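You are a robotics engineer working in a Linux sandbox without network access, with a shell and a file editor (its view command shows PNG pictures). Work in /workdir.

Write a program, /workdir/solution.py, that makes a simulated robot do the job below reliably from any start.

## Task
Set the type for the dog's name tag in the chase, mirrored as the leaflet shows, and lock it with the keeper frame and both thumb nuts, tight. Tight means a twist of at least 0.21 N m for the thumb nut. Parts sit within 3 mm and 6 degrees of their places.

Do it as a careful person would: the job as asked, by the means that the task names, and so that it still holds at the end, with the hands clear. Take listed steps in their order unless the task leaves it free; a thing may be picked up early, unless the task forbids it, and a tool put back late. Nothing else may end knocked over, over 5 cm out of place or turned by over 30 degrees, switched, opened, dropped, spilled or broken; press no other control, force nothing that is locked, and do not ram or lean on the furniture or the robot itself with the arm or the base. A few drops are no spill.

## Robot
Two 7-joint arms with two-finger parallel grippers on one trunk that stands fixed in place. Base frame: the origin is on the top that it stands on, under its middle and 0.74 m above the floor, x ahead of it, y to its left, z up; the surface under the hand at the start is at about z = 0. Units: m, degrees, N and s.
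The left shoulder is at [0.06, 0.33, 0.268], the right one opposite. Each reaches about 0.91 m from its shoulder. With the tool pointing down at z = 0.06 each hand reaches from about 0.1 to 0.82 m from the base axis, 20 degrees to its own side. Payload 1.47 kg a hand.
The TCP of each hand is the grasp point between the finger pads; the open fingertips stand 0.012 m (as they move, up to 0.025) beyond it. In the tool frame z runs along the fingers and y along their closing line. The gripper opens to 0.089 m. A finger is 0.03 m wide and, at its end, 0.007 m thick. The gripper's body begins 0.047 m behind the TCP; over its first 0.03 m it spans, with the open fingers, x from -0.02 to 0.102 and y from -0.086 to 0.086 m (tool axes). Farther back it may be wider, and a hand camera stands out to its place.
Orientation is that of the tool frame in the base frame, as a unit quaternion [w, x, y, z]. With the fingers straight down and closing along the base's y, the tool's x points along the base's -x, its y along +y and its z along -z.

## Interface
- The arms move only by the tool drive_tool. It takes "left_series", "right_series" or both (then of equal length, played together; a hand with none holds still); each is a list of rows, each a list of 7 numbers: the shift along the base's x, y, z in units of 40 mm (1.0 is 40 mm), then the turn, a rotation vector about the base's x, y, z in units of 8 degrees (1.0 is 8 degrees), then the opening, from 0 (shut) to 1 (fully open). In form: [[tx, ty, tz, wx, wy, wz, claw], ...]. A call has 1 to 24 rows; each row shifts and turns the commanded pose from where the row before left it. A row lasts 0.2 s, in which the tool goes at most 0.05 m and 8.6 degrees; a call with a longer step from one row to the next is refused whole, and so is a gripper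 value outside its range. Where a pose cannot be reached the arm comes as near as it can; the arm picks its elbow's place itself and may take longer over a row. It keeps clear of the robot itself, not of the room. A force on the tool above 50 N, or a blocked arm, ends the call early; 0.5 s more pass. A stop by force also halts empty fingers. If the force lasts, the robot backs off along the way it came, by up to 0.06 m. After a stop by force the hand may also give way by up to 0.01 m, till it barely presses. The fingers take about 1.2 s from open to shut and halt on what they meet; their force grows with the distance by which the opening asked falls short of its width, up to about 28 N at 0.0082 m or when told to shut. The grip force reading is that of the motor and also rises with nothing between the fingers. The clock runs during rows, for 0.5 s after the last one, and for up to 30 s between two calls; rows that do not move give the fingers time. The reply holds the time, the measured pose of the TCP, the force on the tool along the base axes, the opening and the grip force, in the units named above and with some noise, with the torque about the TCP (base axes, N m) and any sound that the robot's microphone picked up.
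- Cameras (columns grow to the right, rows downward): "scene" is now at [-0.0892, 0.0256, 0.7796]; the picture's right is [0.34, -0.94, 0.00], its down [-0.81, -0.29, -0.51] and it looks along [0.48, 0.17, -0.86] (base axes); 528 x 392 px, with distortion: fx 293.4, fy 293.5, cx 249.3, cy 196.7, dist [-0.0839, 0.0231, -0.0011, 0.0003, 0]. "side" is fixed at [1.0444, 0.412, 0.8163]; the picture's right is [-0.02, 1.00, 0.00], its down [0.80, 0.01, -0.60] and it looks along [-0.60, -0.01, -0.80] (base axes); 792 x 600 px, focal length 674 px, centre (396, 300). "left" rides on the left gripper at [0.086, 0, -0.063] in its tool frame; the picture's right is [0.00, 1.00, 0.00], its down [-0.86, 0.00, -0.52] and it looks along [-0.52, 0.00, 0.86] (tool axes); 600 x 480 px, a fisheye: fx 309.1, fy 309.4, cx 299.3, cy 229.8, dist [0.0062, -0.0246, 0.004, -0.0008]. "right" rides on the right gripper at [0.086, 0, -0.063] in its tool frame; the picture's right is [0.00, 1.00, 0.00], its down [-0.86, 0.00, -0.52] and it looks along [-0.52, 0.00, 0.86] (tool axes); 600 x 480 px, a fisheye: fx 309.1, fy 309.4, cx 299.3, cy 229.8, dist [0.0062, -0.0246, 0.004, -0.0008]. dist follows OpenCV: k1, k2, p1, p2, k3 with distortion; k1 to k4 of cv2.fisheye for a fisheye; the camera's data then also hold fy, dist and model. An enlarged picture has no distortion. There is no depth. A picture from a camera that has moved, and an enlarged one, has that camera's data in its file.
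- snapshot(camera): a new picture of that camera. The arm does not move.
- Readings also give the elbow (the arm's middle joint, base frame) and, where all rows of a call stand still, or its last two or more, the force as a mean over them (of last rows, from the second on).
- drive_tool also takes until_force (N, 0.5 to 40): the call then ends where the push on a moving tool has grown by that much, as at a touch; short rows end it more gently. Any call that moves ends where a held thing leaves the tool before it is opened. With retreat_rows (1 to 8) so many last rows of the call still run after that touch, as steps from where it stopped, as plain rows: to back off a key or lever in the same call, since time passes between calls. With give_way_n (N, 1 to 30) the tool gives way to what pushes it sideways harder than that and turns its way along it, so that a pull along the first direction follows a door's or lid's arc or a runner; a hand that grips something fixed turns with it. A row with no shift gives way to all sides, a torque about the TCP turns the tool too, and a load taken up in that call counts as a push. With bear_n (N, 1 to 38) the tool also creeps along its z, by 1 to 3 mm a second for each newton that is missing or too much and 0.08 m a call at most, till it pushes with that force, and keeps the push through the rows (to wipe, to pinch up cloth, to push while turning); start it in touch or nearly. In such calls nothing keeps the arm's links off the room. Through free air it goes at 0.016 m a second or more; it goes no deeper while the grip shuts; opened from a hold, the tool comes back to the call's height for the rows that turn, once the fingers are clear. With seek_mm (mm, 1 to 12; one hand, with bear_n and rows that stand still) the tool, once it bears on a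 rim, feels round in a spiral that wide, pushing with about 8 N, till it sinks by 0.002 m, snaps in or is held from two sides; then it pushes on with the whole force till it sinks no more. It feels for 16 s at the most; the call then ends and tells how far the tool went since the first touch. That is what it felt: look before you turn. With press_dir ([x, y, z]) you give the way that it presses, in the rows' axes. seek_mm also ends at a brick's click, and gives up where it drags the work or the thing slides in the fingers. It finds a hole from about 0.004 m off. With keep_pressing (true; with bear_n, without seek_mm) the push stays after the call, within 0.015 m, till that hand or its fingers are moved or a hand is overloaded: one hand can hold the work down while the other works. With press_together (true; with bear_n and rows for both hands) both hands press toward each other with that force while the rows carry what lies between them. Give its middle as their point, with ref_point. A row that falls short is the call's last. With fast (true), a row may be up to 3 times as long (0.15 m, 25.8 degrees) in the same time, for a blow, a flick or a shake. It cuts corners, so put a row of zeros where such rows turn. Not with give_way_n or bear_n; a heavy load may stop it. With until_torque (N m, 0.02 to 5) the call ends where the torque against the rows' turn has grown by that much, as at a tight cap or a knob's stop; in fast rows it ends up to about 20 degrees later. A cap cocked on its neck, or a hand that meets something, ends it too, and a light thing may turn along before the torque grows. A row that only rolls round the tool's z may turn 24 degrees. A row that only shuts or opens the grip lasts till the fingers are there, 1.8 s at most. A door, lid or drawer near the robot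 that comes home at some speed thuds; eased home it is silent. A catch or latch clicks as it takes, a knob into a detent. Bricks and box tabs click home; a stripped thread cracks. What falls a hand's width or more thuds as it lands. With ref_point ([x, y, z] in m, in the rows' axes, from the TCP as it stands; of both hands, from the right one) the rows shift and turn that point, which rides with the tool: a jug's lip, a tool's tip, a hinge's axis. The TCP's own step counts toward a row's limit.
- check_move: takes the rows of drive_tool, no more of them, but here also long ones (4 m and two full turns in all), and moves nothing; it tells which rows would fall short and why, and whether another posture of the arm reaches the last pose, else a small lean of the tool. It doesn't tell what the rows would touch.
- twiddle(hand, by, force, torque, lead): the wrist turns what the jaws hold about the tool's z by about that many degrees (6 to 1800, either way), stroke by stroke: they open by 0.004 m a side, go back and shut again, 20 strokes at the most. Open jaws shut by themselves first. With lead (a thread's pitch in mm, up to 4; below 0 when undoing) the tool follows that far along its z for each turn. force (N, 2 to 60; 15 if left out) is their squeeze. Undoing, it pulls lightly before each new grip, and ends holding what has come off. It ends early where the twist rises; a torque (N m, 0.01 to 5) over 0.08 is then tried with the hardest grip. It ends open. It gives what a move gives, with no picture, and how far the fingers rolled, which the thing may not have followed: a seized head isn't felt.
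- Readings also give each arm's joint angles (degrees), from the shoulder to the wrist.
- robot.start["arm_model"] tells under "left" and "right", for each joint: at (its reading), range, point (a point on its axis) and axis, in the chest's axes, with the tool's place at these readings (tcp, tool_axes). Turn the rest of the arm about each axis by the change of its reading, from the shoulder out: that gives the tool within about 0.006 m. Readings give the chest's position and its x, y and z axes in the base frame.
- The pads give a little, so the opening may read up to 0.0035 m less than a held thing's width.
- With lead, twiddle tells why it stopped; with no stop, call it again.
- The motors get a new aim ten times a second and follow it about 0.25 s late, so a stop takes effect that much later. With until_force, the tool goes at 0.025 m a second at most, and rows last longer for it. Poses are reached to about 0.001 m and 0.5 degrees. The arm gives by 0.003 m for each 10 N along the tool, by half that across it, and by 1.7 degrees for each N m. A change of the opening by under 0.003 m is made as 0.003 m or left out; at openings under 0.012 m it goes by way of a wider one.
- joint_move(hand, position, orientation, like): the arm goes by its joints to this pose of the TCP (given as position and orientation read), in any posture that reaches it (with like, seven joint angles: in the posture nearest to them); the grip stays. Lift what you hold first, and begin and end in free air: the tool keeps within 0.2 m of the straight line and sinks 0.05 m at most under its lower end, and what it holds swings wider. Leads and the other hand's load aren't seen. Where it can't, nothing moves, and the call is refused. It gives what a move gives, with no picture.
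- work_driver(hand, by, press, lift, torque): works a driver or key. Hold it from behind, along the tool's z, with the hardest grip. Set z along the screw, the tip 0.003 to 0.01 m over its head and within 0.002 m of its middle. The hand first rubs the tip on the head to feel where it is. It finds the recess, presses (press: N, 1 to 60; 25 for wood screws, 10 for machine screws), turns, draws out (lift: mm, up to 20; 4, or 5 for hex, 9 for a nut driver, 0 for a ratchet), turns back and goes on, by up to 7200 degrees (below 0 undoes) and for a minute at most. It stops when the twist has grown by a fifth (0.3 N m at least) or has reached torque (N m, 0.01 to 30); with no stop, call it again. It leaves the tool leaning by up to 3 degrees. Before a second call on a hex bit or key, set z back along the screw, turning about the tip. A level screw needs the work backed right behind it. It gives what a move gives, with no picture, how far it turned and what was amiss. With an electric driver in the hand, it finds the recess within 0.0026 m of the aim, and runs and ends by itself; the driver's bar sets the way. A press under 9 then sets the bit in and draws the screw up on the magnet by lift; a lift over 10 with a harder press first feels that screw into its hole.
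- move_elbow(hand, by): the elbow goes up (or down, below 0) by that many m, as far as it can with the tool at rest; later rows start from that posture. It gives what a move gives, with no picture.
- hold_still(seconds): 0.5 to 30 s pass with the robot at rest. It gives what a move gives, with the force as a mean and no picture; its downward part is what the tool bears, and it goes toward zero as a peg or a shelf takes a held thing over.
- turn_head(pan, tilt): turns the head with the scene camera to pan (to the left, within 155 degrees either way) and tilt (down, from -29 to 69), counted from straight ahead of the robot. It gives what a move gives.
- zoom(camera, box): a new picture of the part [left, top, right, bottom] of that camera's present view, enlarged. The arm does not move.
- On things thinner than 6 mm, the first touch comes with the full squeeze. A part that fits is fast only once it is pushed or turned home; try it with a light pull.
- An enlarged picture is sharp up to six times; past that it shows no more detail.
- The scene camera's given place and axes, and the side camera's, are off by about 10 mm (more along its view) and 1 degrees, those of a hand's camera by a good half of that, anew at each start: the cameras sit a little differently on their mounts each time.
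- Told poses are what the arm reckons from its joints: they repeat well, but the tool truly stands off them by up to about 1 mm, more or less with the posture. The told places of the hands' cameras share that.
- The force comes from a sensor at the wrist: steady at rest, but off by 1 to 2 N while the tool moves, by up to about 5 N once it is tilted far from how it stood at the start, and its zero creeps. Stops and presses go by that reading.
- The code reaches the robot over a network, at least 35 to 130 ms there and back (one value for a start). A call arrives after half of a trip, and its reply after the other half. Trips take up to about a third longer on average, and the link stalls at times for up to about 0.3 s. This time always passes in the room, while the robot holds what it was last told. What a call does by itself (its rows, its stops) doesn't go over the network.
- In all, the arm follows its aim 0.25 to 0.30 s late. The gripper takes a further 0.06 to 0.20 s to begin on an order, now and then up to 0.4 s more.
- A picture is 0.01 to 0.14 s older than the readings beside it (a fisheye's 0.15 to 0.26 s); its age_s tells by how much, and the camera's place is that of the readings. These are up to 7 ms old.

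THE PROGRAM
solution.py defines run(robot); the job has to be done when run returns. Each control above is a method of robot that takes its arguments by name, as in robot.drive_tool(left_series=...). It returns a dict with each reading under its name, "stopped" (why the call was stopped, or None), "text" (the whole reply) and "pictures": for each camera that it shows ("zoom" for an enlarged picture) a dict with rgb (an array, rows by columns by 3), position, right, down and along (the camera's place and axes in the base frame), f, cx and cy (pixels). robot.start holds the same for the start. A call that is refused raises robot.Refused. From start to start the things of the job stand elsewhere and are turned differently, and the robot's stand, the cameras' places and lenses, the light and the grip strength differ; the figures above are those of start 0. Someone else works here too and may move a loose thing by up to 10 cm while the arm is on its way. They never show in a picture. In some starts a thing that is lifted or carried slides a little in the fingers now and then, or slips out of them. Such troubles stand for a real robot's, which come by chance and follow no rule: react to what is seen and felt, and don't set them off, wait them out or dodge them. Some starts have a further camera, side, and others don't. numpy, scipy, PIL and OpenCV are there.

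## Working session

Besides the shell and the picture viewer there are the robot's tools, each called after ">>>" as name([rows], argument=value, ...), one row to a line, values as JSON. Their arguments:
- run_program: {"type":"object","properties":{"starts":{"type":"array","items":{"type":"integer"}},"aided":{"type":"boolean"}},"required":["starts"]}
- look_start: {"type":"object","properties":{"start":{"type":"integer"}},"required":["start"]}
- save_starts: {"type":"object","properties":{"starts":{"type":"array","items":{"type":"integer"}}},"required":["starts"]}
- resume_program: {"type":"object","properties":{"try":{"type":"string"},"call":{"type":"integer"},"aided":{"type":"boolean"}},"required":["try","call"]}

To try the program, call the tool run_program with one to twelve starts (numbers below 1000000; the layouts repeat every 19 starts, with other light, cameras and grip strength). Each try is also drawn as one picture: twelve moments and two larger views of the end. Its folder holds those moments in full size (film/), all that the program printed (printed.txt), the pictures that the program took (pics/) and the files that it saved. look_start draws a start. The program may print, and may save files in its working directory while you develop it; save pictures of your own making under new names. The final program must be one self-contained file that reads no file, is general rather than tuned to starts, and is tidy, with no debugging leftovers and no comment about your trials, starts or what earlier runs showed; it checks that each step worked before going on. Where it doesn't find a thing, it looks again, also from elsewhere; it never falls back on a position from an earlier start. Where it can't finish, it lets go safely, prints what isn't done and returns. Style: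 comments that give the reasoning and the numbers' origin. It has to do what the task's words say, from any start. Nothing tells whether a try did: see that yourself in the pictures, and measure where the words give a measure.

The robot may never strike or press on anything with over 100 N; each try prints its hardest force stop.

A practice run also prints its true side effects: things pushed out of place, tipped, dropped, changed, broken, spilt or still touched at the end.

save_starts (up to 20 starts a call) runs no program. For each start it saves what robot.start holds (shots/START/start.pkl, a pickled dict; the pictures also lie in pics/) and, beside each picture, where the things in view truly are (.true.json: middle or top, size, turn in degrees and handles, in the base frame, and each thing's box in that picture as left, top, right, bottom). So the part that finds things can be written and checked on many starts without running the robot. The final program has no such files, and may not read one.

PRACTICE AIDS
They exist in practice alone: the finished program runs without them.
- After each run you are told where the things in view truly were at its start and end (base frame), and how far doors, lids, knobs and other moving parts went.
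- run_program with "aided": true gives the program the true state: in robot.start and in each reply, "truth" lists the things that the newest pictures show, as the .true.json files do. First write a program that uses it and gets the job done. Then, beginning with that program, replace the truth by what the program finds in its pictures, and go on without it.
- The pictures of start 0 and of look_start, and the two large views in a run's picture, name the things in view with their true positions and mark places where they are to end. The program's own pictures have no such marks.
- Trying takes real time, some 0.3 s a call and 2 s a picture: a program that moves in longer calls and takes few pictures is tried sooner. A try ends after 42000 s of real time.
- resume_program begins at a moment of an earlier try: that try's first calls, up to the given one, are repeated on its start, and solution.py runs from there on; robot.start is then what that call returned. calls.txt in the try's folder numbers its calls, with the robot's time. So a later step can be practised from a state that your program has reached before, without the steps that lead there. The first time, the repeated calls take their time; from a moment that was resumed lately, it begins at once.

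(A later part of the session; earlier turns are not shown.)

```bash
cd /workdir && cat src/a_core.py src/b_arm.py
```

```text
"""Set the name tag's type in the chase and lock it with the keeper and both nuts.

Lengths are in mm and angles in degrees; metres appear only in the robot's calls.
A pose is a 4 x 4 matrix in the base frame.
"""
from functools import cached_property
from itertools import product

import cv2
import numpy as np
from scipy.ndimage import gaussian_filter1d
from scipy.optimize import least_squares
from scipy.spatial import ConvexHull
from scipy.spatial.transform import Rotation


class Trouble(Exception):
    """A step did not work; the caller may look again and retry."""


# ---------------------------------------------------------------- poses

def shift(x=0.0, y=0.0, z=0.0):
    pose = np.eye(4)
    pose[:3, 3] = x, y, z
    return pose


def turn(x=0.0, y=0.0, z=0.0):
    """The pose that turns by this rotation vector."""
    pose = np.eye(4)
    pose[:3, :3] = cv2.Rodrigues(np.radians([float(x), float(y), float(z)]))[0]
    return pose


def level(x, y, z=0.0, yaw=0.0):
    return shift(x, y, z) @ turn(z=yaw)


def inverse(pose):
    return np.linalg.inv(pose)


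def apply(pose, points):
    return np.asarray(points, float) @ pose[:3, :3].T + pose[:3, 3]


def yaw_of(pose):
    return np.degrees(np.arctan2(pose[1, 0], pose[0, 0]))


def wrap(angle):
    return (angle + 180.0) % 360.0 - 180.0


def step_between(a, b):
    """Shift and rotation vector, both in base axes, that lead from pose a to pose b."""
    spin = Rotation.from_matrix(b[:3, :3] @ a[:3, :3].T).as_rotvec(degrees=True)
    return b[:3, 3] - a[:3, 3], spin


def apart(a, b):
    """Distance of two poses along the table."""
    return np.hypot(*(a[:2, 3] - b[:2, 3]))


def is_near(a, b, distance, angle):
    move, spin = step_between(a, b)
    return np.linalg.norm(move) < distance and np.linalg.norm(spin) < angle


def grid(xs, ys, zs):
    return np.array([(x, y, z) for x in xs for y in ys for z in zs], float)


DOWN = turn(x=180)  # the tool pointing down, its camera on the +x side


# ---------------------------------------------------------------- pictures

class View:
    """A picture together with its camera's pose (x right, y down, z along)."""

    def __init__(self, picture):
        self.rgb = np.asarray(picture['rgb'], np.float32)
        self.focal = np.array([picture['f'], picture.get('fy', picture['f'])])
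        self.centre = np.array([picture['cx'], picture['cy']]) - 0.5
        self.lens, self.dist = picture.get('model'), picture.get('dist')
        self.pose = shift(*np.asarray(picture['position']) * 1000)
        axes = np.array([picture[k] for k in ('right', 'down', 'along')]).T
        self.pose[:3, :3] = Rotation.from_matrix(axes).as_matrix()
        self.screens = []  # solids known to stand in the picture

    @cached_property
    def masks(self):
        """Which pixels have the colour of the table, of brass, of the keeper and of the stripe.
        Hues are log(red / green) and log(blue / green), less the same for the green table,
        which takes out the camera's colour cast and the shadows."""
        smooth = np.log(cv2.GaussianBlur(self.rgb, (0, 0), 1.0) + 8)
        hue = smooth[..., ::2] - smooth[..., 1:2]
        greenness = -hue.max(2)
        hue -= np.median(hue[greenness >= np.percentile(greenness, 85)], axis=0)
        red, blue = hue.transpose(2, 0, 1)
        masks = {'table': (np.abs(red) < 0.13) & (np.abs(blue) < 0.25) & (red + blue < 0.2),
                 'brass': (red > 0.15) & (red < 0.75) & (red - blue > 0.4),
                 'blue': (blue > 0.35) & (blue - red > 0.55),
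                 'red': (red > 0.5) & (blue > -0.08)}
        return {name: mask.astype(np.float32) for name, mask in masks.items()}

    def project(self, points):
        local = (np.asarray(points, float) - self.pose[:3, 3]) @ self.pose[:3, :3]
        xy = local[..., :2] / np.maximum(local[..., 2:], 1.0)
        r2 = (xy ** 2).sum(-1, keepdims=True) + 1e-12
        if self.lens == 'fisheye':
            t = np.arctan(np.sqrt(r2))
            xy = xy / np.sqrt(r2) * t * np.polyval([*self.dist[::-1], 1], t * t)
        elif self.dist is not None:
            k1, k2, p1, p2, k3 = self.dist
            skew = 2 * (p2 * xy[..., :1] + p1 * xy[..., 1:])
            xy = xy * (np.polyval([k3, k2, k1, 1], r2) + skew) + r2 * [p2, p1]
        return xy * self.focal + self.centre

    def shows(self, pixels, margin=2):
        size = np.array(self.rgb.shape[1::-1])
        return ((pixels >= margin) & (pixels <= size - 1 - margin)).all(-1)

    def sees(self, points):
        """Which points no known solid hides."""
        hidden = [solid.hides(self.pose[:3, 3], points) for solid in self.screens]
        return ~np.any([np.zeros(len(points), bool), *hidden], 0)

    def sample(self, pixels, image=None):
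        """Values at an (n, m, 2) array of pixel positions; 0 outside the picture."""
        image = self.rgb if image is None else image
        return cv2.remap(image, pixels.astype(np.float32), None, cv2.INTER_LINEAR)

    def scale(self, point):
        """Pixels per mm at a point."""
        return self.focal[0] / max((point - self.pose[:3, 3]) @ self.pose[:3, 2], 1.0)

    def flat(self, plane, half, per_mm, image=None):
        """The square of +-half about a pose, seen squarely: columns run along its x,
        rows along its y, and the pose's origin is the middle pixel."""
        image = self.rgb if image is None else image
        ticks = np.arange(-round(half * per_mm), round(half * per_mm) + 1) / per_mm
        x, y = np.meshgrid(ticks, ticks)
        shrink = self.scale(plane[:3, 3]) / per_mm
        if shrink > 1.5:
            image = cv2.GaussianBlur(image, (0, 0), min(0.35 * shrink, 8))
        return self.sample(self.project(apply(plane, np.dstack([x, y, 0 * x]))), image)

    def box_round(self, points, pad):
        """The zoom box that holds these points, or None if they are out of view."""
        pixels, size = self.project(points), np.array(self.rgb.shape[1::-1])
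        low = np.clip(pixels.min(0) - pad, 0, size)
        high = np.clip(pixels.max(0) + pad, 0, size)
        return [int(v) for v in (*low, *high)] if (high - low).min() >= 12 else None


def lines(*segments):
    """Edge model from (start, end, count): rows of a point and the edge's direction."""
    rows = []
    for start, end, count in segments:
        start, along = np.array(start, float), np.subtract(end, start)
        for t in np.linspace(0.06, 0.94, count):
            rows.append([*(start + t * along), *(along / np.linalg.norm(along))])
    return np.array(rows)


def rectangle(half_x, half_y, z, along, across):
    corners = [(-half_x, -half_y, z), (half_x, -half_y, z), (half_x, half_y, z), (-half_x, half_y, z)]
    return lines(*[(corners[i], corners[(i + 1) % 4], across if i % 2 else along) for i in range(4)])


def circle(radius, z, count, x=0.0):
    a = np.arange(count) * 2 * np.pi / count
    return np.c_[x + radius * np.cos(a), radius * np.sin(a), z + 0 * a, -np.sin(a), np.cos(a), 0 * a]


def drawn(view, pose, model):
    """A model in a picture: its pixels, and the directions along and across its edges."""
    pixels = view.project(apply(pose, model[:, :3]))
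    along = view.project(apply(pose, model[:, :3] + 0.2 * model[:, 3:])) - pixels
    along /= np.linalg.norm(along, axis=1, keepdims=True) + 1e-9
    return pixels, along, along[:, ::-1] * [-1, 1]


def likeliest(view, pose, model, changes, blur):
    """Of some changes to a pose, the one that lays the model best on the picture's edges.
    blur (mm) suits the spacing of the changes."""
    normal = drawn(view, pose, model)[2]
    sigma = max(blur * view.scale(apply(pose, model[:, :3].mean(0))), 0.8)
    smooth = cv2.GaussianBlur(np.log(view.rgb + 12), (0, 0), sigma)
    pixels = view.project(np.array([apply(pose @ change, model[:, :3]) for change in changes]))
    slope = sum(view.sample(pixels, np.gradient(smooth, axis=1 - k)) * normal[:, k, None] for k in (0, 1))
    return pose @ changes[np.tanh(8 * sigma * np.linalg.norm(slope, axis=2)).sum(1).argmax()]


def find_edges(view, pose, model, reach):
    """For each model point, the sharpest colour step within reach (mm) across its edge.
    Gives the pixels found, the edges' normals in the picture and which were found."""
    pixels, along, normal = drawn(view, pose, model)
    span = np.clip(reach * view.scale(apply(pose, model[:, :3].mean(0))), 2.0, 60.0)
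    offsets = np.arange(-span - 2, span + 2.01, 0.25)
    across = pixels[:, None] + normal[:, None] * offsets[:, None]
    profile = np.mean([view.sample(across + k * along[:, None]) for k in range(-2, 3)], 0)
    slope = 4 * np.linalg.norm(gaussian_filter1d(profile, 4, axis=1, order=1), axis=2)
    rows, peak = np.arange(len(model)), 8 + slope[:, 8:-8].argmax(1)
    before, top, after = (slope[rows, peak + k] for k in (-1, 0, 1))
    fine = np.clip(0.5 * (before - after) / np.minimum(before - 2 * top + after, -1e-6), -1, 1)
    # 2 grey levels a pixel stands clear of the cameras' grain.
    found = (top > 2) & (top >= before) & (top >= after)
    found &= view.shows(across[:, 0]) & view.shows(across[:, -1])
    return pixels + normal * (offsets[peak] + 0.25 * fine)[:, None], normal, found


def fit_edges(sightings, pose, spread, reaches):
    """Fit a pose to the edges in one or more (view, model) pairs.

    spread holds how far the pose may be off along and about its own axes; 0 keeps
    that axis fixed. Gives the pose and the share of model points that lie on an edge.
    """
    spread = np.array(spread, float)
    free = spread > 0

    def posed(x):
        d = np.zeros(6)
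        d[free] = x * spread[free]
        return pose @ shift(*d[:3]) @ turn(*d[3:])

    def misses(x):
        moved = posed(x)
        return np.concatenate([
            ((view.project(apply(moved, model[:, :3])) - pixels) * normal).sum(1)[found] / unit
            for (view, model), (pixels, normal, found), unit in zip(sightings, edges, units)])

    # An edge is good to about 0.6 pixels, or to 0.1 mm where it is rounded.
    units = [max(0.6, 0.1 * view.scale(apply(pose, model[:, :3].mean(0)))) for view, model in sightings]
    x = np.zeros(free.sum())
    for i, reach in enumerate(reaches):
        edges = [find_edges(view, posed(x), model, reach) for view, model in sightings]
        x = least_squares(lambda v: np.r_[misses(v), v], x, loss='cauchy' if i else 'soft_l1').x
    return posed(x), (np.abs(misses(x)) < 2.5).sum() / sum(len(model) for _, model in sightings)


# ---------------------------------------------------------------- arms and hands

FULL_OPENING = 88.8
CAMERA_MOUNT = np.array([[0, -0.8554, -0.5180, 86], [1, 0, 0, 0],
                         [0, -0.5180, 0.8554, -63], [0, 0, 0, 1]])  # as given, in the tool frame
# What the fit to the fingers' rounded outlines lacks, measured against the level chase and by touch.
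OUTLINE_BIAS = shift(0.5, 0, 16.7) @ turn(y=0.6) @ shift(z=-15)


def tip_reach(opening):
    """How far the fingertips stand beyond the TCP. They swing on 55 mm links, which
    gives the stated 12 mm when open and 25 mm at most."""
    return np.sqrt(55 ** 2 - (opening / 2 - 8.9) ** 2) - 30.0


def finger_edges(opening, side):
    """Outline of one finger in the tool frame, as measured in its camera's pictures:
    the pad's end and far edge, the plate's outer edge and its near corner.
    Also gives each point's way out of the finger."""
    model = lines(((-10, 0, -0.5), (10, 0, -0.5), 14), ((-14.8, 0, -34), (-14.8, 0, -6), 20),
                  ((15.58, 6.93, -11), (15.58, 6.93, -5), 8), ((15.37, 2.8, -1.35), (15.37, 5.6, -1.35), 8))
    model[:, 1:3] += opening / 2 - 0.08, 0.982 * tip_reach(opening) - 1.6
    outward = np.array([[0, -1, 0]] * 34 + [[0, 1, 0]] * 8 + [[0.7, 0, 0.7]] * 8)
    return model * [1, side, 1, 1, side, 1], outward * [1, side, 1]


class Kinematics:
    """The arm's model from robot.start. Postures keep joint 3 at zero, so the elbow stays
    above the line from shoulder to wrist and each pose has just one posture."""

    def __init__(self, start, side):
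        model = start['arm_model'][side]
        chest = shift(*np.array(start['chest position']) * 1000)
        chest[:3, :3] = np.array(start['chest axes']).T
        self.at, self.range = np.array(model['at']), np.array(model['range'])
        self.points = apply(chest, np.array(model['point']) * 1000)
        self.axes = np.array(model['axis']) @ chest[:3, :3].T
        self.axes /= np.linalg.norm(self.axes, axis=1, keepdims=True)
        tool = shift(*np.array(model['tcp']) * 1000)
        tool[:3, :3] = np.array(model['tool_axes']).T
        self.tool = chest @ tool
        self.shoulder = self.points[0]
        self.roll_sense = np.sign(self.axes[6] @ self.tool[:3, 2])  # the two arms count it oppositely

    def forward(self, joints):
        """The tool's pose, and a point on each joint's axis and that axis."""
        rot, offset = np.eye(3), np.zeros(3)
        points, axes = np.empty((7, 3)), np.empty((7, 3))
        for i, angle in enumerate(np.radians(joints - self.at)):
            points[i], axes[i] = rot @ self.points[i] + offset, rot @ self.axes[i]
            rot = rot @ cv2.Rodrigues(self.axes[i] * angle)[0]
            offset = points[i] - rot @ self.points[i]
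        moved = shift(*offset)
        moved[:3, :3] = rot
        return moved @ self.tool, points, axes

    def solve(self, pose):
        """The posture for a pose, or None if it lacks room to the joints' ends, to the
        stretched elbow (joint 4 near 23) or to the straight wrist (joint 6 near 0)."""
        wrist = apply(pose, [0, 0, -247]) - self.shoulder
        if np.linalg.norm(wrist) > 730:
            return None
        heading = np.degrees(np.arctan2(wrist[1], wrist[0])) * np.sign(self.axes[0, 2])
        joints, used = np.array([heading, 0, 0, 110, 0, 70, 0]), [0, 1, 3, 4, 5]
        for _ in range(30):
            tool, points, axes = self.forward(joints)
            miss = np.r_[pose[:3, 3] - tool[:3, 3], 200 * (pose[:3, 2] - tool[:3, 2])]
            if np.linalg.norm(miss) < 0.5:
                break
            jacobian = np.c_[np.cross(axes, tool[:3, 3] - points), 200 * np.cross(axes, tool[:3, 2])][used]
            step = np.degrees(np.linalg.solve(jacobian @ jacobian.T + 20 * np.eye(5), jacobian @ miss))
            joints[used] += step * min(1, 25 / np.abs(step).max())
        else:
            return None
        joints[6] = step_between(tool, pose)[1] @ axes[6]
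        inside = (joints > self.range[:, 0] + 4).all() and (joints < self.range[:, 1] - 4).all()
        return joints if inside and joints[3] > 36 and joints[5] > 10 else None


class Hand:
    """One arm with its gripper and its camera."""

    def __init__(self, robot, side):
        self.robot, self.side = robot, side
        self.kinematics = Kinematics(robot.start, side)
        self.opening_asked = FULL_OPENING
        self.read(robot.start)
        self.lens = View(robot.snapshot(camera=side)['pictures'][side])
        self.mount = CAMERA_MOUNT

    def read(self, reply):
        w, x, y, z = reply[self.side + '_orientation']
        self.pose = shift(*np.array(reply[self.side + '_position']) * 1000)
        self.pose[:3, :3] = Rotation.from_quat([x, y, z, w]).as_matrix()
        self.joints = np.array(reply[self.side + '_joint angles'], float)
        self.opening = reply[self.side + '_grip_width'] * 1000
        self.force = np.array(reply.get(self.side + '_mean force', reply[self.side + '_ft_force']))
        self.torque = np.array(reply[self.side + '_torque'])
        self.stopped = reply['stopped']
        return reply

    @property
    def wound(self):
        """How far joint 7 is turned clockwise, as seen from behind the tool."""
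        return self.joints[6] * self.kinematics.roll_sense

    def rows(self, start, end, speed=150.0, spin=35.0):
        """Rows of 0.2 s for a straight move at these speeds (mm and degrees a second)."""
        move, rot = step_between(start, end)
        count = int(max(np.linalg.norm(move) / speed, np.linalg.norm(rot) / spin) / 0.2) + 1
        row = [*(move / count / 40), *(rot / count / 8), self.opening_asked / FULL_OPENING]
        return [[float(v) for v in row]] * count

    def drive(self, rows, **options):
        for i in range(0, len(rows), 24):
            self.read(self.robot.drive_tool(**{self.side + '_series': rows[i:i + 24]}, **options))
            if self.stopped:
                break

    def rest(self, count=2):
        self.drive(self.rows(self.pose, self.pose) * count)

    def grip(self, opening):
        if opening != self.opening_asked:
            self.opening_asked = opening
            self.rest()

    def move(self, *poses, speed=150.0, **options):
        """Straight lines through these poses. True unless the robot stopped on the way.
        Two still rows let the arm, which lags by 0.3 s, settle before it is read."""
        rows = [row for a, b in zip((self.pose, *poses), poses) for row in self.rows(a, b, speed)]
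        self.drive(rows + self.rows(self.pose, self.pose) * 2, **options)
        return not self.stopped

    def roll(self, angle, spin=115.0, sink=0.0, **options):
        """Turn the upright tool clockwise, as seen from above."""
        count = int(abs(angle) / spin / 0.2) + 1
        axis = self.pose[:3, 2] / count
        row = [*(axis * sink / 40), *(axis * angle / 8), self.opening_asked / FULL_OPENING]
        self.drive([[float(v) for v in row]] * count + self.rows(self.pose, self.pose) * 2, **options)

    def can_move(self, *poses):
        """Whether the robot, by its own model of itself, can go through these poses."""
        rows = [self.rows(a, b, 1e5, 1e5)[0] for a, b in zip((self.pose, *poses), poses)]
        return 'fall short' not in self.robot.check_move(**{self.side + '_series': rows})['text']

    def swing(self, joints, pose=None):
        """Go to a posture by the joints."""
        pose = self.kinematics.forward(joints)[0] if pose is None else pose
        x, y, z, w = Rotation.from_matrix(pose[:3, :3]).as_quat().tolist()
        self.read(self.robot.joint_move(hand=self.side, position=(pose[:3, 3] / 1000).tolist(),
                                        orientation=[w, x, y, z], like=joints.tolist()))

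    def look(self, points=None, pad=4):
        """An enlarged picture of these points, or the whole fisheye picture. The camera's
        told place wanders by 1 mm against the tool's, so it is taken from the tool's."""
        if points is None:
            view = View(self.robot.snapshot(camera=self.side)['pictures'][self.side])
        else:
            self.lens.pose = self.pose @ self.mount
            box = self.lens.box_round(points, pad)
            if box is None:
                raise Trouble('the hand camera cannot see the place')
            view = View(self.robot.zoom(camera=self.side, box=box)['pictures']['zoom'])
        view.pose = self.pose @ self.mount
        return view

    def calibrate(self):
        """Find where the camera really sits (up to 12 mm off) from the fingers' outlines at
        two openings. Whatever it sees is then known relative to the fingers themselves."""
        self.mount, sightings, matches = CAMERA_MOUNT, [], []
        for opening, groups in ((FULL_OPENING, [(-1,), (1,)]), (30, [(-1, 1)])):
            self.grip(opening)
            for sides in groups:
                fingers = [finger_edges(self.opening, side) for side in sides]
                view = self.look(apply(self.pose, np.vstack([m[:, :3] for m, _ in fingers])), pad=32)
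                view.pose = CAMERA_MOUNT
                for model, outward in fingers:
                    sightings.append((view, model))
                    matches.append(self.match_outline(view, model[:, :3], outward))

        def misses(d):
            return np.concatenate([(view.project(model[:, :3] + d) - pixels).ravel()
                                   for (view, model), pixels in zip(sightings, matches)])

        rough = shift(*least_squares(misses, np.zeros(3), loss='soft_l1', f_scale=5).x)
        fingers, share = fit_edges(sightings, rough, [10, 10, 10, 1, 1, 1], [3, 1.5, 0.6, 0.3])
        self.mount = OUTLINE_BIAS @ inverse(fingers) @ CAMERA_MOUNT
        return share

    @staticmethod
    def match_outline(view, points, outward):
        """Slide a finger's outline over the picture to where it has black inside only."""
        value = view.rgb.max(2).astype(float)
        black, light = np.percentile(value, [15, 70])
        dark = cv2.GaussianBlur(np.clip(1.5 - 2 * (value - black) / (light - black + 1), 0, 1), (0, 0), 3)
        slides = grid(range(-180, 181, 3), range(-180, 181, 3), [0])[:, None, :2]
        inner, outer = (view.sample(view.project(points + k * outward) + slides, dark) for k in (-1, 1))
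        seen = view.shows(view.project(points + outward) + slides)
        return view.project(points) + slides[((inner - outer) * seen).sum(1).argmax()]
```

```bash
cd /workdir && cat src/c_vision.py
```

```text
# ---------------------------------------------------------------- the parts
# Sizes were measured in enlarged hand-camera pictures and by touch. A loose part's frame
# lies in the middle of its underside. The chase's lies in the middle of its top, with x
# along the slot and the red FRONT stripe toward -y; a set block has the chase's axes.

ROW = ('bone', 'E', 'L', 'P', 'A', 'M', 'paw')  # the leaflet's order, seen from the front
WIDTH = {'bone': 25, 'E': 15.5, 'L': 14, 'P': 17, 'A': 19, 'M': 21, 'paw': 22, 'T': 18}
BLOCK_HEIGHT, BODY_DEPTH, FOOT_DEPTH, FOOT_HEIGHT = 35.6, 21.7, 25.7, 9.6
CHASE_HEIGHT, HALF_LENGTH, SLOT_LENGTH, SLOT_DEPTH = 22.0, 113.25, 135.5, 10.0
STUD_X, STUD_HEIGHT, PITCH = 99.75, 22.0, 1.0
KEEPER_WIDTH, KEEPER_HEIGHT, REST_HEIGHT = 50.0, 8.0, 12.0
NUT_WIDTH, NUT_HEIGHT = 28.0, 14.0

# The raised, mirrored faces as strokes with round ends: (radius, corner, corner, ...).
GLYPHS = {
    'E': [(1.5, (-4.2, 6.8), (4.2, 6.8), (4.2, -6.8), (-4.2, -6.8)), (1.5, (-3.05, 0), (4.2, 0))],
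    'L': [(1.5, (3.7, 6.8), (3.7, -6.8), (-3.7, -6.8))],
    'P': [(1.5, (4.55, -6.8), (4.55, 6.8), (-0.6, 6.8), (-2.5, 6.3), (-3.85, 4.9), (-4.35, 3.0),
           (-3.85, 1.15), (-2.5, -0.25), (-0.6, -0.75), (4.55, -0.75))],
    'A': [(1.5, (-5.8, -6.8), (0, 6.8), (5.8, -6.8)), (1.5, (-4, -2.8), (4, -2.8))],
    'M': [(1.5, (-6.55, -6.8), (-6.55, 6.8), (0, -3.0), (6.55, 6.8), (6.55, -6.8))],
    'T': [(1.5, (-5.15, 6.8), (5.15, 6.8)), (1.5, (0, 6.8), (0, -6.8))],
    'bone': [(3.1, (-6.85, 0), (6.85, 0))] + [(3.07, (x, y), (x, y)) for x in (-6.85, 6.85) for y in (-2.2, 2.2)],
    'paw': [(r, (s * x, y), (s * x, y)) for s in (-1, 1)
            for r, x, y in ((2.3, 2.64, 6.8), (2.2, 6.5, 2.0), (3.85, 0, -1.55), (3.1, 2.85, -4.65))],
}


def glyph_distance(name, xy):
    """Distance from a glyph's outline, below zero inside it."""
    best = np.full(xy.shape[:-1], np.inf)
    for radius, *corners in GLYPHS[name]:
        for a, b in zip(np.array(corners), np.array(corners[1:])):
            t = np.clip((xy - a) @ (b - a) / ((b - a) @ (b - a) + 1e-9), 0, 1)
            best = np.minimum(best, np.linalg.norm(xy - a - t[..., None] * (b - a), axis=-1) - radius)
    return best


def face_pattern(name, per_mm):
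    """Points on the top of a block or nut, and how bright each one is."""
    half = (9, 9) if name == 'nut' else (WIDTH[name] / 2 - 0.7, BODY_DEPTH / 2 - 0.6)
    xy = np.dstack(np.meshgrid(*[np.arange(-int(h * per_mm), int(h * per_mm) + 1) / per_mm for h in half]))
    inside = np.linalg.norm(xy, axis=2) - 3.3 if name == 'nut' else -glyph_distance(name, xy)
    return xy, np.clip(0.5 + inside / 1.2, 0, 1).astype(np.float32)


def glyph_edges(name):
    xy = face_pattern(name, 10)[0]
    distance = glyph_distance(name, xy)
    contours = cv2.findContours((distance < 0).astype(np.uint8), cv2.RETR_LIST, cv2.CHAIN_APPROX_NONE)[0]
    col, row = np.vstack([c[::8, 0] for c in contours]).T
    normal = np.dstack(np.gradient(distance, 0.1)[::-1])[row, col]
    points = xy[row, col] - normal * distance[row, col, None]
    model = np.c_[points, np.full(len(row), BLOCK_HEIGHT), -normal[:, 1], normal[:, 0], 0 * row]
    return model[np.linalg.norm(normal, axis=1) > 0.97]  # leaves out the inner corners


EDGES = {name: glyph_edges(name) for name in GLYPHS}
EDGES['nut'] = np.vstack([circle(3.3, NUT_HEIGHT, 24), circle(13.2, NUT_HEIGHT, 48)])
EDGES['keeper'] = np.vstack([rectangle(HALF_LENGTH, KEEPER_WIDTH / 2, KEEPER_HEIGHT, 36, 10),
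                             rectangle(68.4, 11.8, KEEPER_HEIGHT, 20, 8),
                             circle(3.6, KEEPER_HEIGHT, 8, STUD_X), circle(3.6, KEEPER_HEIGHT, 8, -STUD_X)])
EDGES['chase'] = np.vstack([rectangle(HALF_LENGTH, 35, 0, 40, 14),
                            lines(((-50, -28.1, 0), (50, -28.1, 0), 24), ((-50, -29, 0), (-50, -34, 0), 5),
                                  ((50, -29, 0), (50, -34, 0), 5))])


def size_of(name):
    if name in GLYPHS:
        return WIDTH[name], FOOT_DEPTH, BLOCK_HEIGHT
    return (NUT_WIDTH, NUT_WIDTH, NUT_HEIGHT) if name == 'nut' else (2 * HALF_LENGTH, KEEPER_WIDTH, KEEPER_HEIGHT)


def corners_of(name, pose, margin=0.0):
    x, y, z = size_of(name)
    return apply(pose, grid([-x / 2 - margin, x / 2 + margin], [-y / 2 - margin, y / 2 + margin], [0, z]))


def place_in_row(name):
    """A block's pose in the chase's frame. The row is packed from the slot's left end,
    which leaves 2 mm of play for the last block."""
    before = sum(WIDTH[other] for other in ROW[:ROW.index(name)])
    return shift(before + WIDTH[name] / 2 - SLOT_LENGTH / 2, 0, -SLOT_DEPTH)


class Part:
    """A loose thing and where it was last seen."""

    def __init__(self, name, pose, score=1.0):
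        self.name, self.pose, self.score = name, pose, score


# ---------------------------------------------------------------- finding them

def blobs(mask, plane, per_mm, close=1.0):
    """The patches of a mask made by View.flat: (pose, length, width, area) of each."""
    size = 2 * int(close * per_mm) + 1
    mask = cv2.morphologyEx((mask > 0.5).astype(np.uint8), cv2.MORPH_CLOSE, np.ones((size, size)))
    for contour in cv2.findContours(mask, cv2.RETR_EXTERNAL, cv2.CHAIN_APPROX_SIMPLE)[0]:
        middle, (a, b), angle = cv2.minAreaRect(contour)
        x, y = (np.array(middle) - len(mask) // 2) / per_mm
        yield (plane @ level(x, y, 0, angle if a >= b else angle + 90), max(a, b) / per_mm,
               min(a, b) / per_mm, cv2.contourArea(contour) / per_mm ** 2)


def peaks(image, floor, radius):
    """Local maxima of a View.flat image, strongest first, in pixels from its middle."""
    image = image.copy()
    while True:
        _, value, _, spot = cv2.minMaxLoc(image)
        if value < floor:
            return
        cv2.circle(image, spot, int(radius), -1.0, -1)
        yield np.array(spot) - len(image) // 2, value


def share_in(view, mask, points):
    return float(view.sample(view.project(points)[None], mask).mean())


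PATTERNS = {name: face_pattern(name, 1.5)[1] for name in (*GLYPHS, 'nut')}


def match(image, name):
    """Normalised correlation with a part's top. A chequer of 2 grey levels is laid over
    the picture, so that featureless patches score nothing."""
    chequer = np.indices(image.shape).sum(0) % 2 * 4 - 2
    return cv2.matchTemplate(image + chequer.astype(np.float32), PATTERNS[name], cv2.TM_CCOEFF_NORMED)


def read_glyph(view, plane, half=26):
    """The glyph that best matches near a plane's origin: score, name and its face's pose."""
    wide = view.flat(plane, 1.42 * half, 1.5, view.rgb[..., :2].mean(2))
    middle, keep = len(wide) // 2, int(half * 1.5)
    best = (-1.0, None, None)
    for angle in range(0, 360, 6):
        turned = cv2.warpAffine(wide, cv2.getRotationMatrix2D((middle, middle), angle, 1), wide.shape)
        turned = turned[middle - keep:middle + keep + 1, middle - keep:middle + keep + 1]
        for name in GLYPHS:
            scores = match(turned, name)
            _, score, _, spot = cv2.minMaxLoc(scores)
            if score > best[0]:
                x, y = (np.array(spot) - np.array(scores.shape[::-1]) // 2) / 1.5
                best = score, name, plane @ turn(z=angle) @ shift(x, y)
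    return best


def find_blocks(view, centre, half):
    """Standing blocks. The leather tag bears the same signs, but on brown, not on black,
    and has no brass sides; so brass is looked for first and then read."""
    masks, plane = view.masks, level(*centre, BLOCK_HEIGHT)
    brass = cv2.GaussianBlur(view.flat(plane @ shift(z=-6), half, 1.0, masks['brass']), (0, 0), 8)
    brass[brass < cv2.dilate(brass, np.ones((15, 15)))] = 0
    for spot, _ in peaks(brass, 0.25, 22):
        near = plane @ shift(*spot)
        if share_in(view, masks['brass'], apply(near, circle(42, -10, 24)[:, :3])) > 0.45:
            continue  # the wooden floor
        score, name, face = read_glyph(view, near)
        xy, bright = face_pattern(name, 1.0)
        colours = view.sample(view.project(apply(face, np.dstack([xy, 0 * bright]))))
        ground, sign = np.median(colours[bright < 0.1], 0), np.median(colours[bright > 0.9], 0)
        if score > 0.78 and (ground[0] + 8) / (ground[1] + 8) < 1.25 * (sign[0] + 8) / (sign[1] + 8):
            yield Part(name, face @ shift(z=-BLOCK_HEIGHT), score)


def find_nuts(view, centre, half):
    """A nut is a grey disc with a black hole, and table round it."""
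    masks, plane = view.masks, level(*centre, NUT_HEIGHT)
    grey = view.rgb.mean(2)
    for spot, score in peaks(match(view.flat(plane, half + 9, 1.5, grey), 'nut'), 0.8, 20):
        top = plane @ shift(*spot / 1.5)
        hole, disc, around = (apply(top, circle(r, z, 24)[:, :3]) for r, z in ((1, 0), (9.5, 0), (23, -7)))
        coloured = sum(share_in(view, masks[m], disc) for m in ('table', 'blue', 'red', 'brass'))
        if (share_in(view, grey, hole) < 0.6 * share_in(view, grey, disc) and coloured < 0.3
                and share_in(view, masks['table'], around) > 0.45):
            yield Part('nut', top @ shift(z=-NUT_HEIGHT), score)


def find_keeper(view, centre, half):
    """The keeper is the one long blue thing. An end may be out of sight, so its edges
    decide where it lies along its length, and whether on its rest or on the table."""
    plane = level(*centre, REST_HEIGHT + KEEPER_HEIGHT)
    for pose, length, width, _ in blobs(view.flat(plane, half, 1.0, view.masks['blue']), plane, 1.0, 4):
        if 150 < length < 260 and 40 < width < 75:
            slack = max(HALF_LENGTH - length / 2, 0) + 16
            eye = apply(inverse(pose), view.pose[:3, 3])
            changes = [shift(x, y, -KEEPER_HEIGHT) @ shift(*(-eye * drop / eye[2]))
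                       for x, y, drop in grid(np.arange(-slack, slack, 1.5), [-4, -2, 0, 2, 4], [0, REST_HEIGHT])]
            yield Part('keeper', likeliest(view, pose, EDGES['keeper'], changes, 0.8), 1.0 if length > 205 else 0.9)


def scan(view, centre, half):
    """All loose parts that a picture shows within a square on the table."""
    return [*find_blocks(view, centre, half), *find_nuts(view, centre, half)]


def find_chase(view, centre, half):
    """The chase's pose from its red stripe; the grey body lies behind the stripe."""
    masks, plane = view.masks, level(*centre, CHASE_HEIGHT)
    body, beyond = grid(range(-100, 101, 20), [-20, 0, 25], [0]), grid(range(-100, 101, 20), [-55, 65], [0])
    best, found = 1.2, None
    for stripe, length, width, _ in blobs(view.flat(plane, half, 1.0, masks['red']), plane, 1.0):
        if 80 < length < 120 and width < 22:
            for flip in (0, 180):
                pose = stripe @ turn(z=flip) @ shift(y=31.5)
                score = (1 - share_in(view, masks['table'] + masks['brass'], apply(pose, body))
                         + share_in(view, masks['table'], apply(pose, beyond)))
                if score > best:
                    best, found = score, pose
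    return found


def find_leaflet(views, guess, reach, spin):
    """The easel's pose, within reach and spin of a guess: the middle of the sheet's lower
    edge, with y pointing behind it. The sheet (420 wide, rising 265 over 134) is laid
    where it has most paper just inside its outline and table just outside."""
    contrasts = []
    for view in views:
        table, grey = view.masks['table'], view.rgb.mean(2)
        paper = np.clip(grey / np.median(grey[table > 0]) - 0.5, 0, 1) * (1 - table)
        contrasts.append(cv2.GaussianBlur(paper - table, (0, 0), 1.0))
    slope = np.array([[1, 0, 0], [0, 134 / 297, 265 / 297], [0, 0, 0]])

    def best(pose, reach, step, spin, spin_step):
        inner = np.vstack([grid(range(-200, 201, 25), [step], [0]),
                           grid([step - 210, 210 - step], range(20, 291, 30), [0])]) @ slope
        outer = np.vstack([grid(range(-200, 201, 25), [-step], [0]),
                           grid([-step - 210, 210 + step], range(10, 131, 30), [0]) @ slope])
        ticks = np.arange(-reach, reach + 1, step)
        spots, options = grid(ticks, ticks, [0])[:, None] + pose[:3, 3], []
        for yaw in yaw_of(pose) + np.arange(-spin, spin + 0.1, spin_step):
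            value = sum(sign * view.sample(view.project(apply(turn(z=yaw), points) + spots), contrast).mean(1)
                        for view, contrast in zip(views, contrasts) for sign, points in ((1, inner), (-1, outer)))
            options.append((value.max(), *spots[value.argmax(), 0, :2], yaw))
        value, x, y, yaw = max(options)
        return value, level(x, y, 0, yaw)

    value, pose = best(guess, reach, 10, spin, 3)
    return best(pose, 12, 4, 3, 1)[1] if value > 0.8 else None


def visible_edges(name, pose, view):
    """A part's edge model for one view. A glyph's walls are almost as bright as its
    face, so edges whose wall is turned to the camera are left out."""
    if name == 'stud':  # its flat end, 4 mm across, and its two flanks
        x, y, _ = apply(inverse(pose), view.pose[:3, 3])
        flanks = [3 * side * np.array([-y, x]) / np.hypot(x, y) for side in (-1, 1)]
        return np.vstack([circle(2, STUD_HEIGHT, 20), lines(*[((*f, 10), (*f, 19), 14) for f in flanks])])
    model = EDGES[name]
    if name in GLYPHS:
        sight = apply(inverse(pose), view.pose[:3, 3]) - model[:, :3]
        return model[(sight[:, 0] * model[:, 4] - sight[:, 1] * model[:, 3]) < 0.12 * sight[:, 2]]
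    return model


def refine(name, pose, views, spread, reaches):
    """Fit a part to those of its edges that the pictures show."""
    sightings = []
    for view in views:
        model = visible_edges(name, pose, view)
        points = apply(pose, model[:, :3])
        model = model[view.shows(view.project(points), 8) & view.sees(points)]
        if len(model) >= 10:
            sightings.append((view, model))
    return fit_edges(sightings, pose, spread, reaches) if sightings else (pose, 0.0)


def pinpoint(name, pose, view, reach):
    """Fit an upright part of known height that lies within reach of a pose."""
    ticks = np.arange(-reach, reach + 0.1, 0.5)
    pose = likeliest(view, pose, visible_edges(name, pose, view), [shift(*d) for d in grid(ticks, ticks, [0])], 0.3)
    return refine(name, pose, [view], [1, 1, 0, 0, 0, 3 * (name not in ('nut', 'stud'))], [0.9, 0.5])


def refit(name, pose, view):
    """Fit a gripped part that has hardly moved. One picture does not tell the height of a
    small part, but it tells the long keeper's, and how that hangs."""
    spread = {'keeper': [2, 1, 2, 0, 1, 1], 'nut': [1, 1, 0, 0, 0, 0]}.get(name, [1, 1, 0, 0, 0, 2])
    return refine(name, pose, [view], spread, [1.2, 0.8, 0.5])


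def track(name, tool, held, view):
    """Fit a part that may have slid between the pads: along them, or round the closing line."""
    pad = shift(z=16)
    changes = [inverse(held) @ shift(x, 0, z) @ pad @ turn(y=pitch) @ inverse(pad) @ held
               for x, z, pitch in grid(np.arange(-5, 5.1, 0.5), range(-4, 13), range(-20, 21, 2))]
    pose = likeliest(view, tool @ held, visible_edges(name, tool @ held, view), changes, 0.4)
    across = np.abs(held[1, :3]).round()
    return refine(name, pose, [view], [*(3 - 2.7 * across), *(4 * across)], [1.4, 0.8, 0.5])
```

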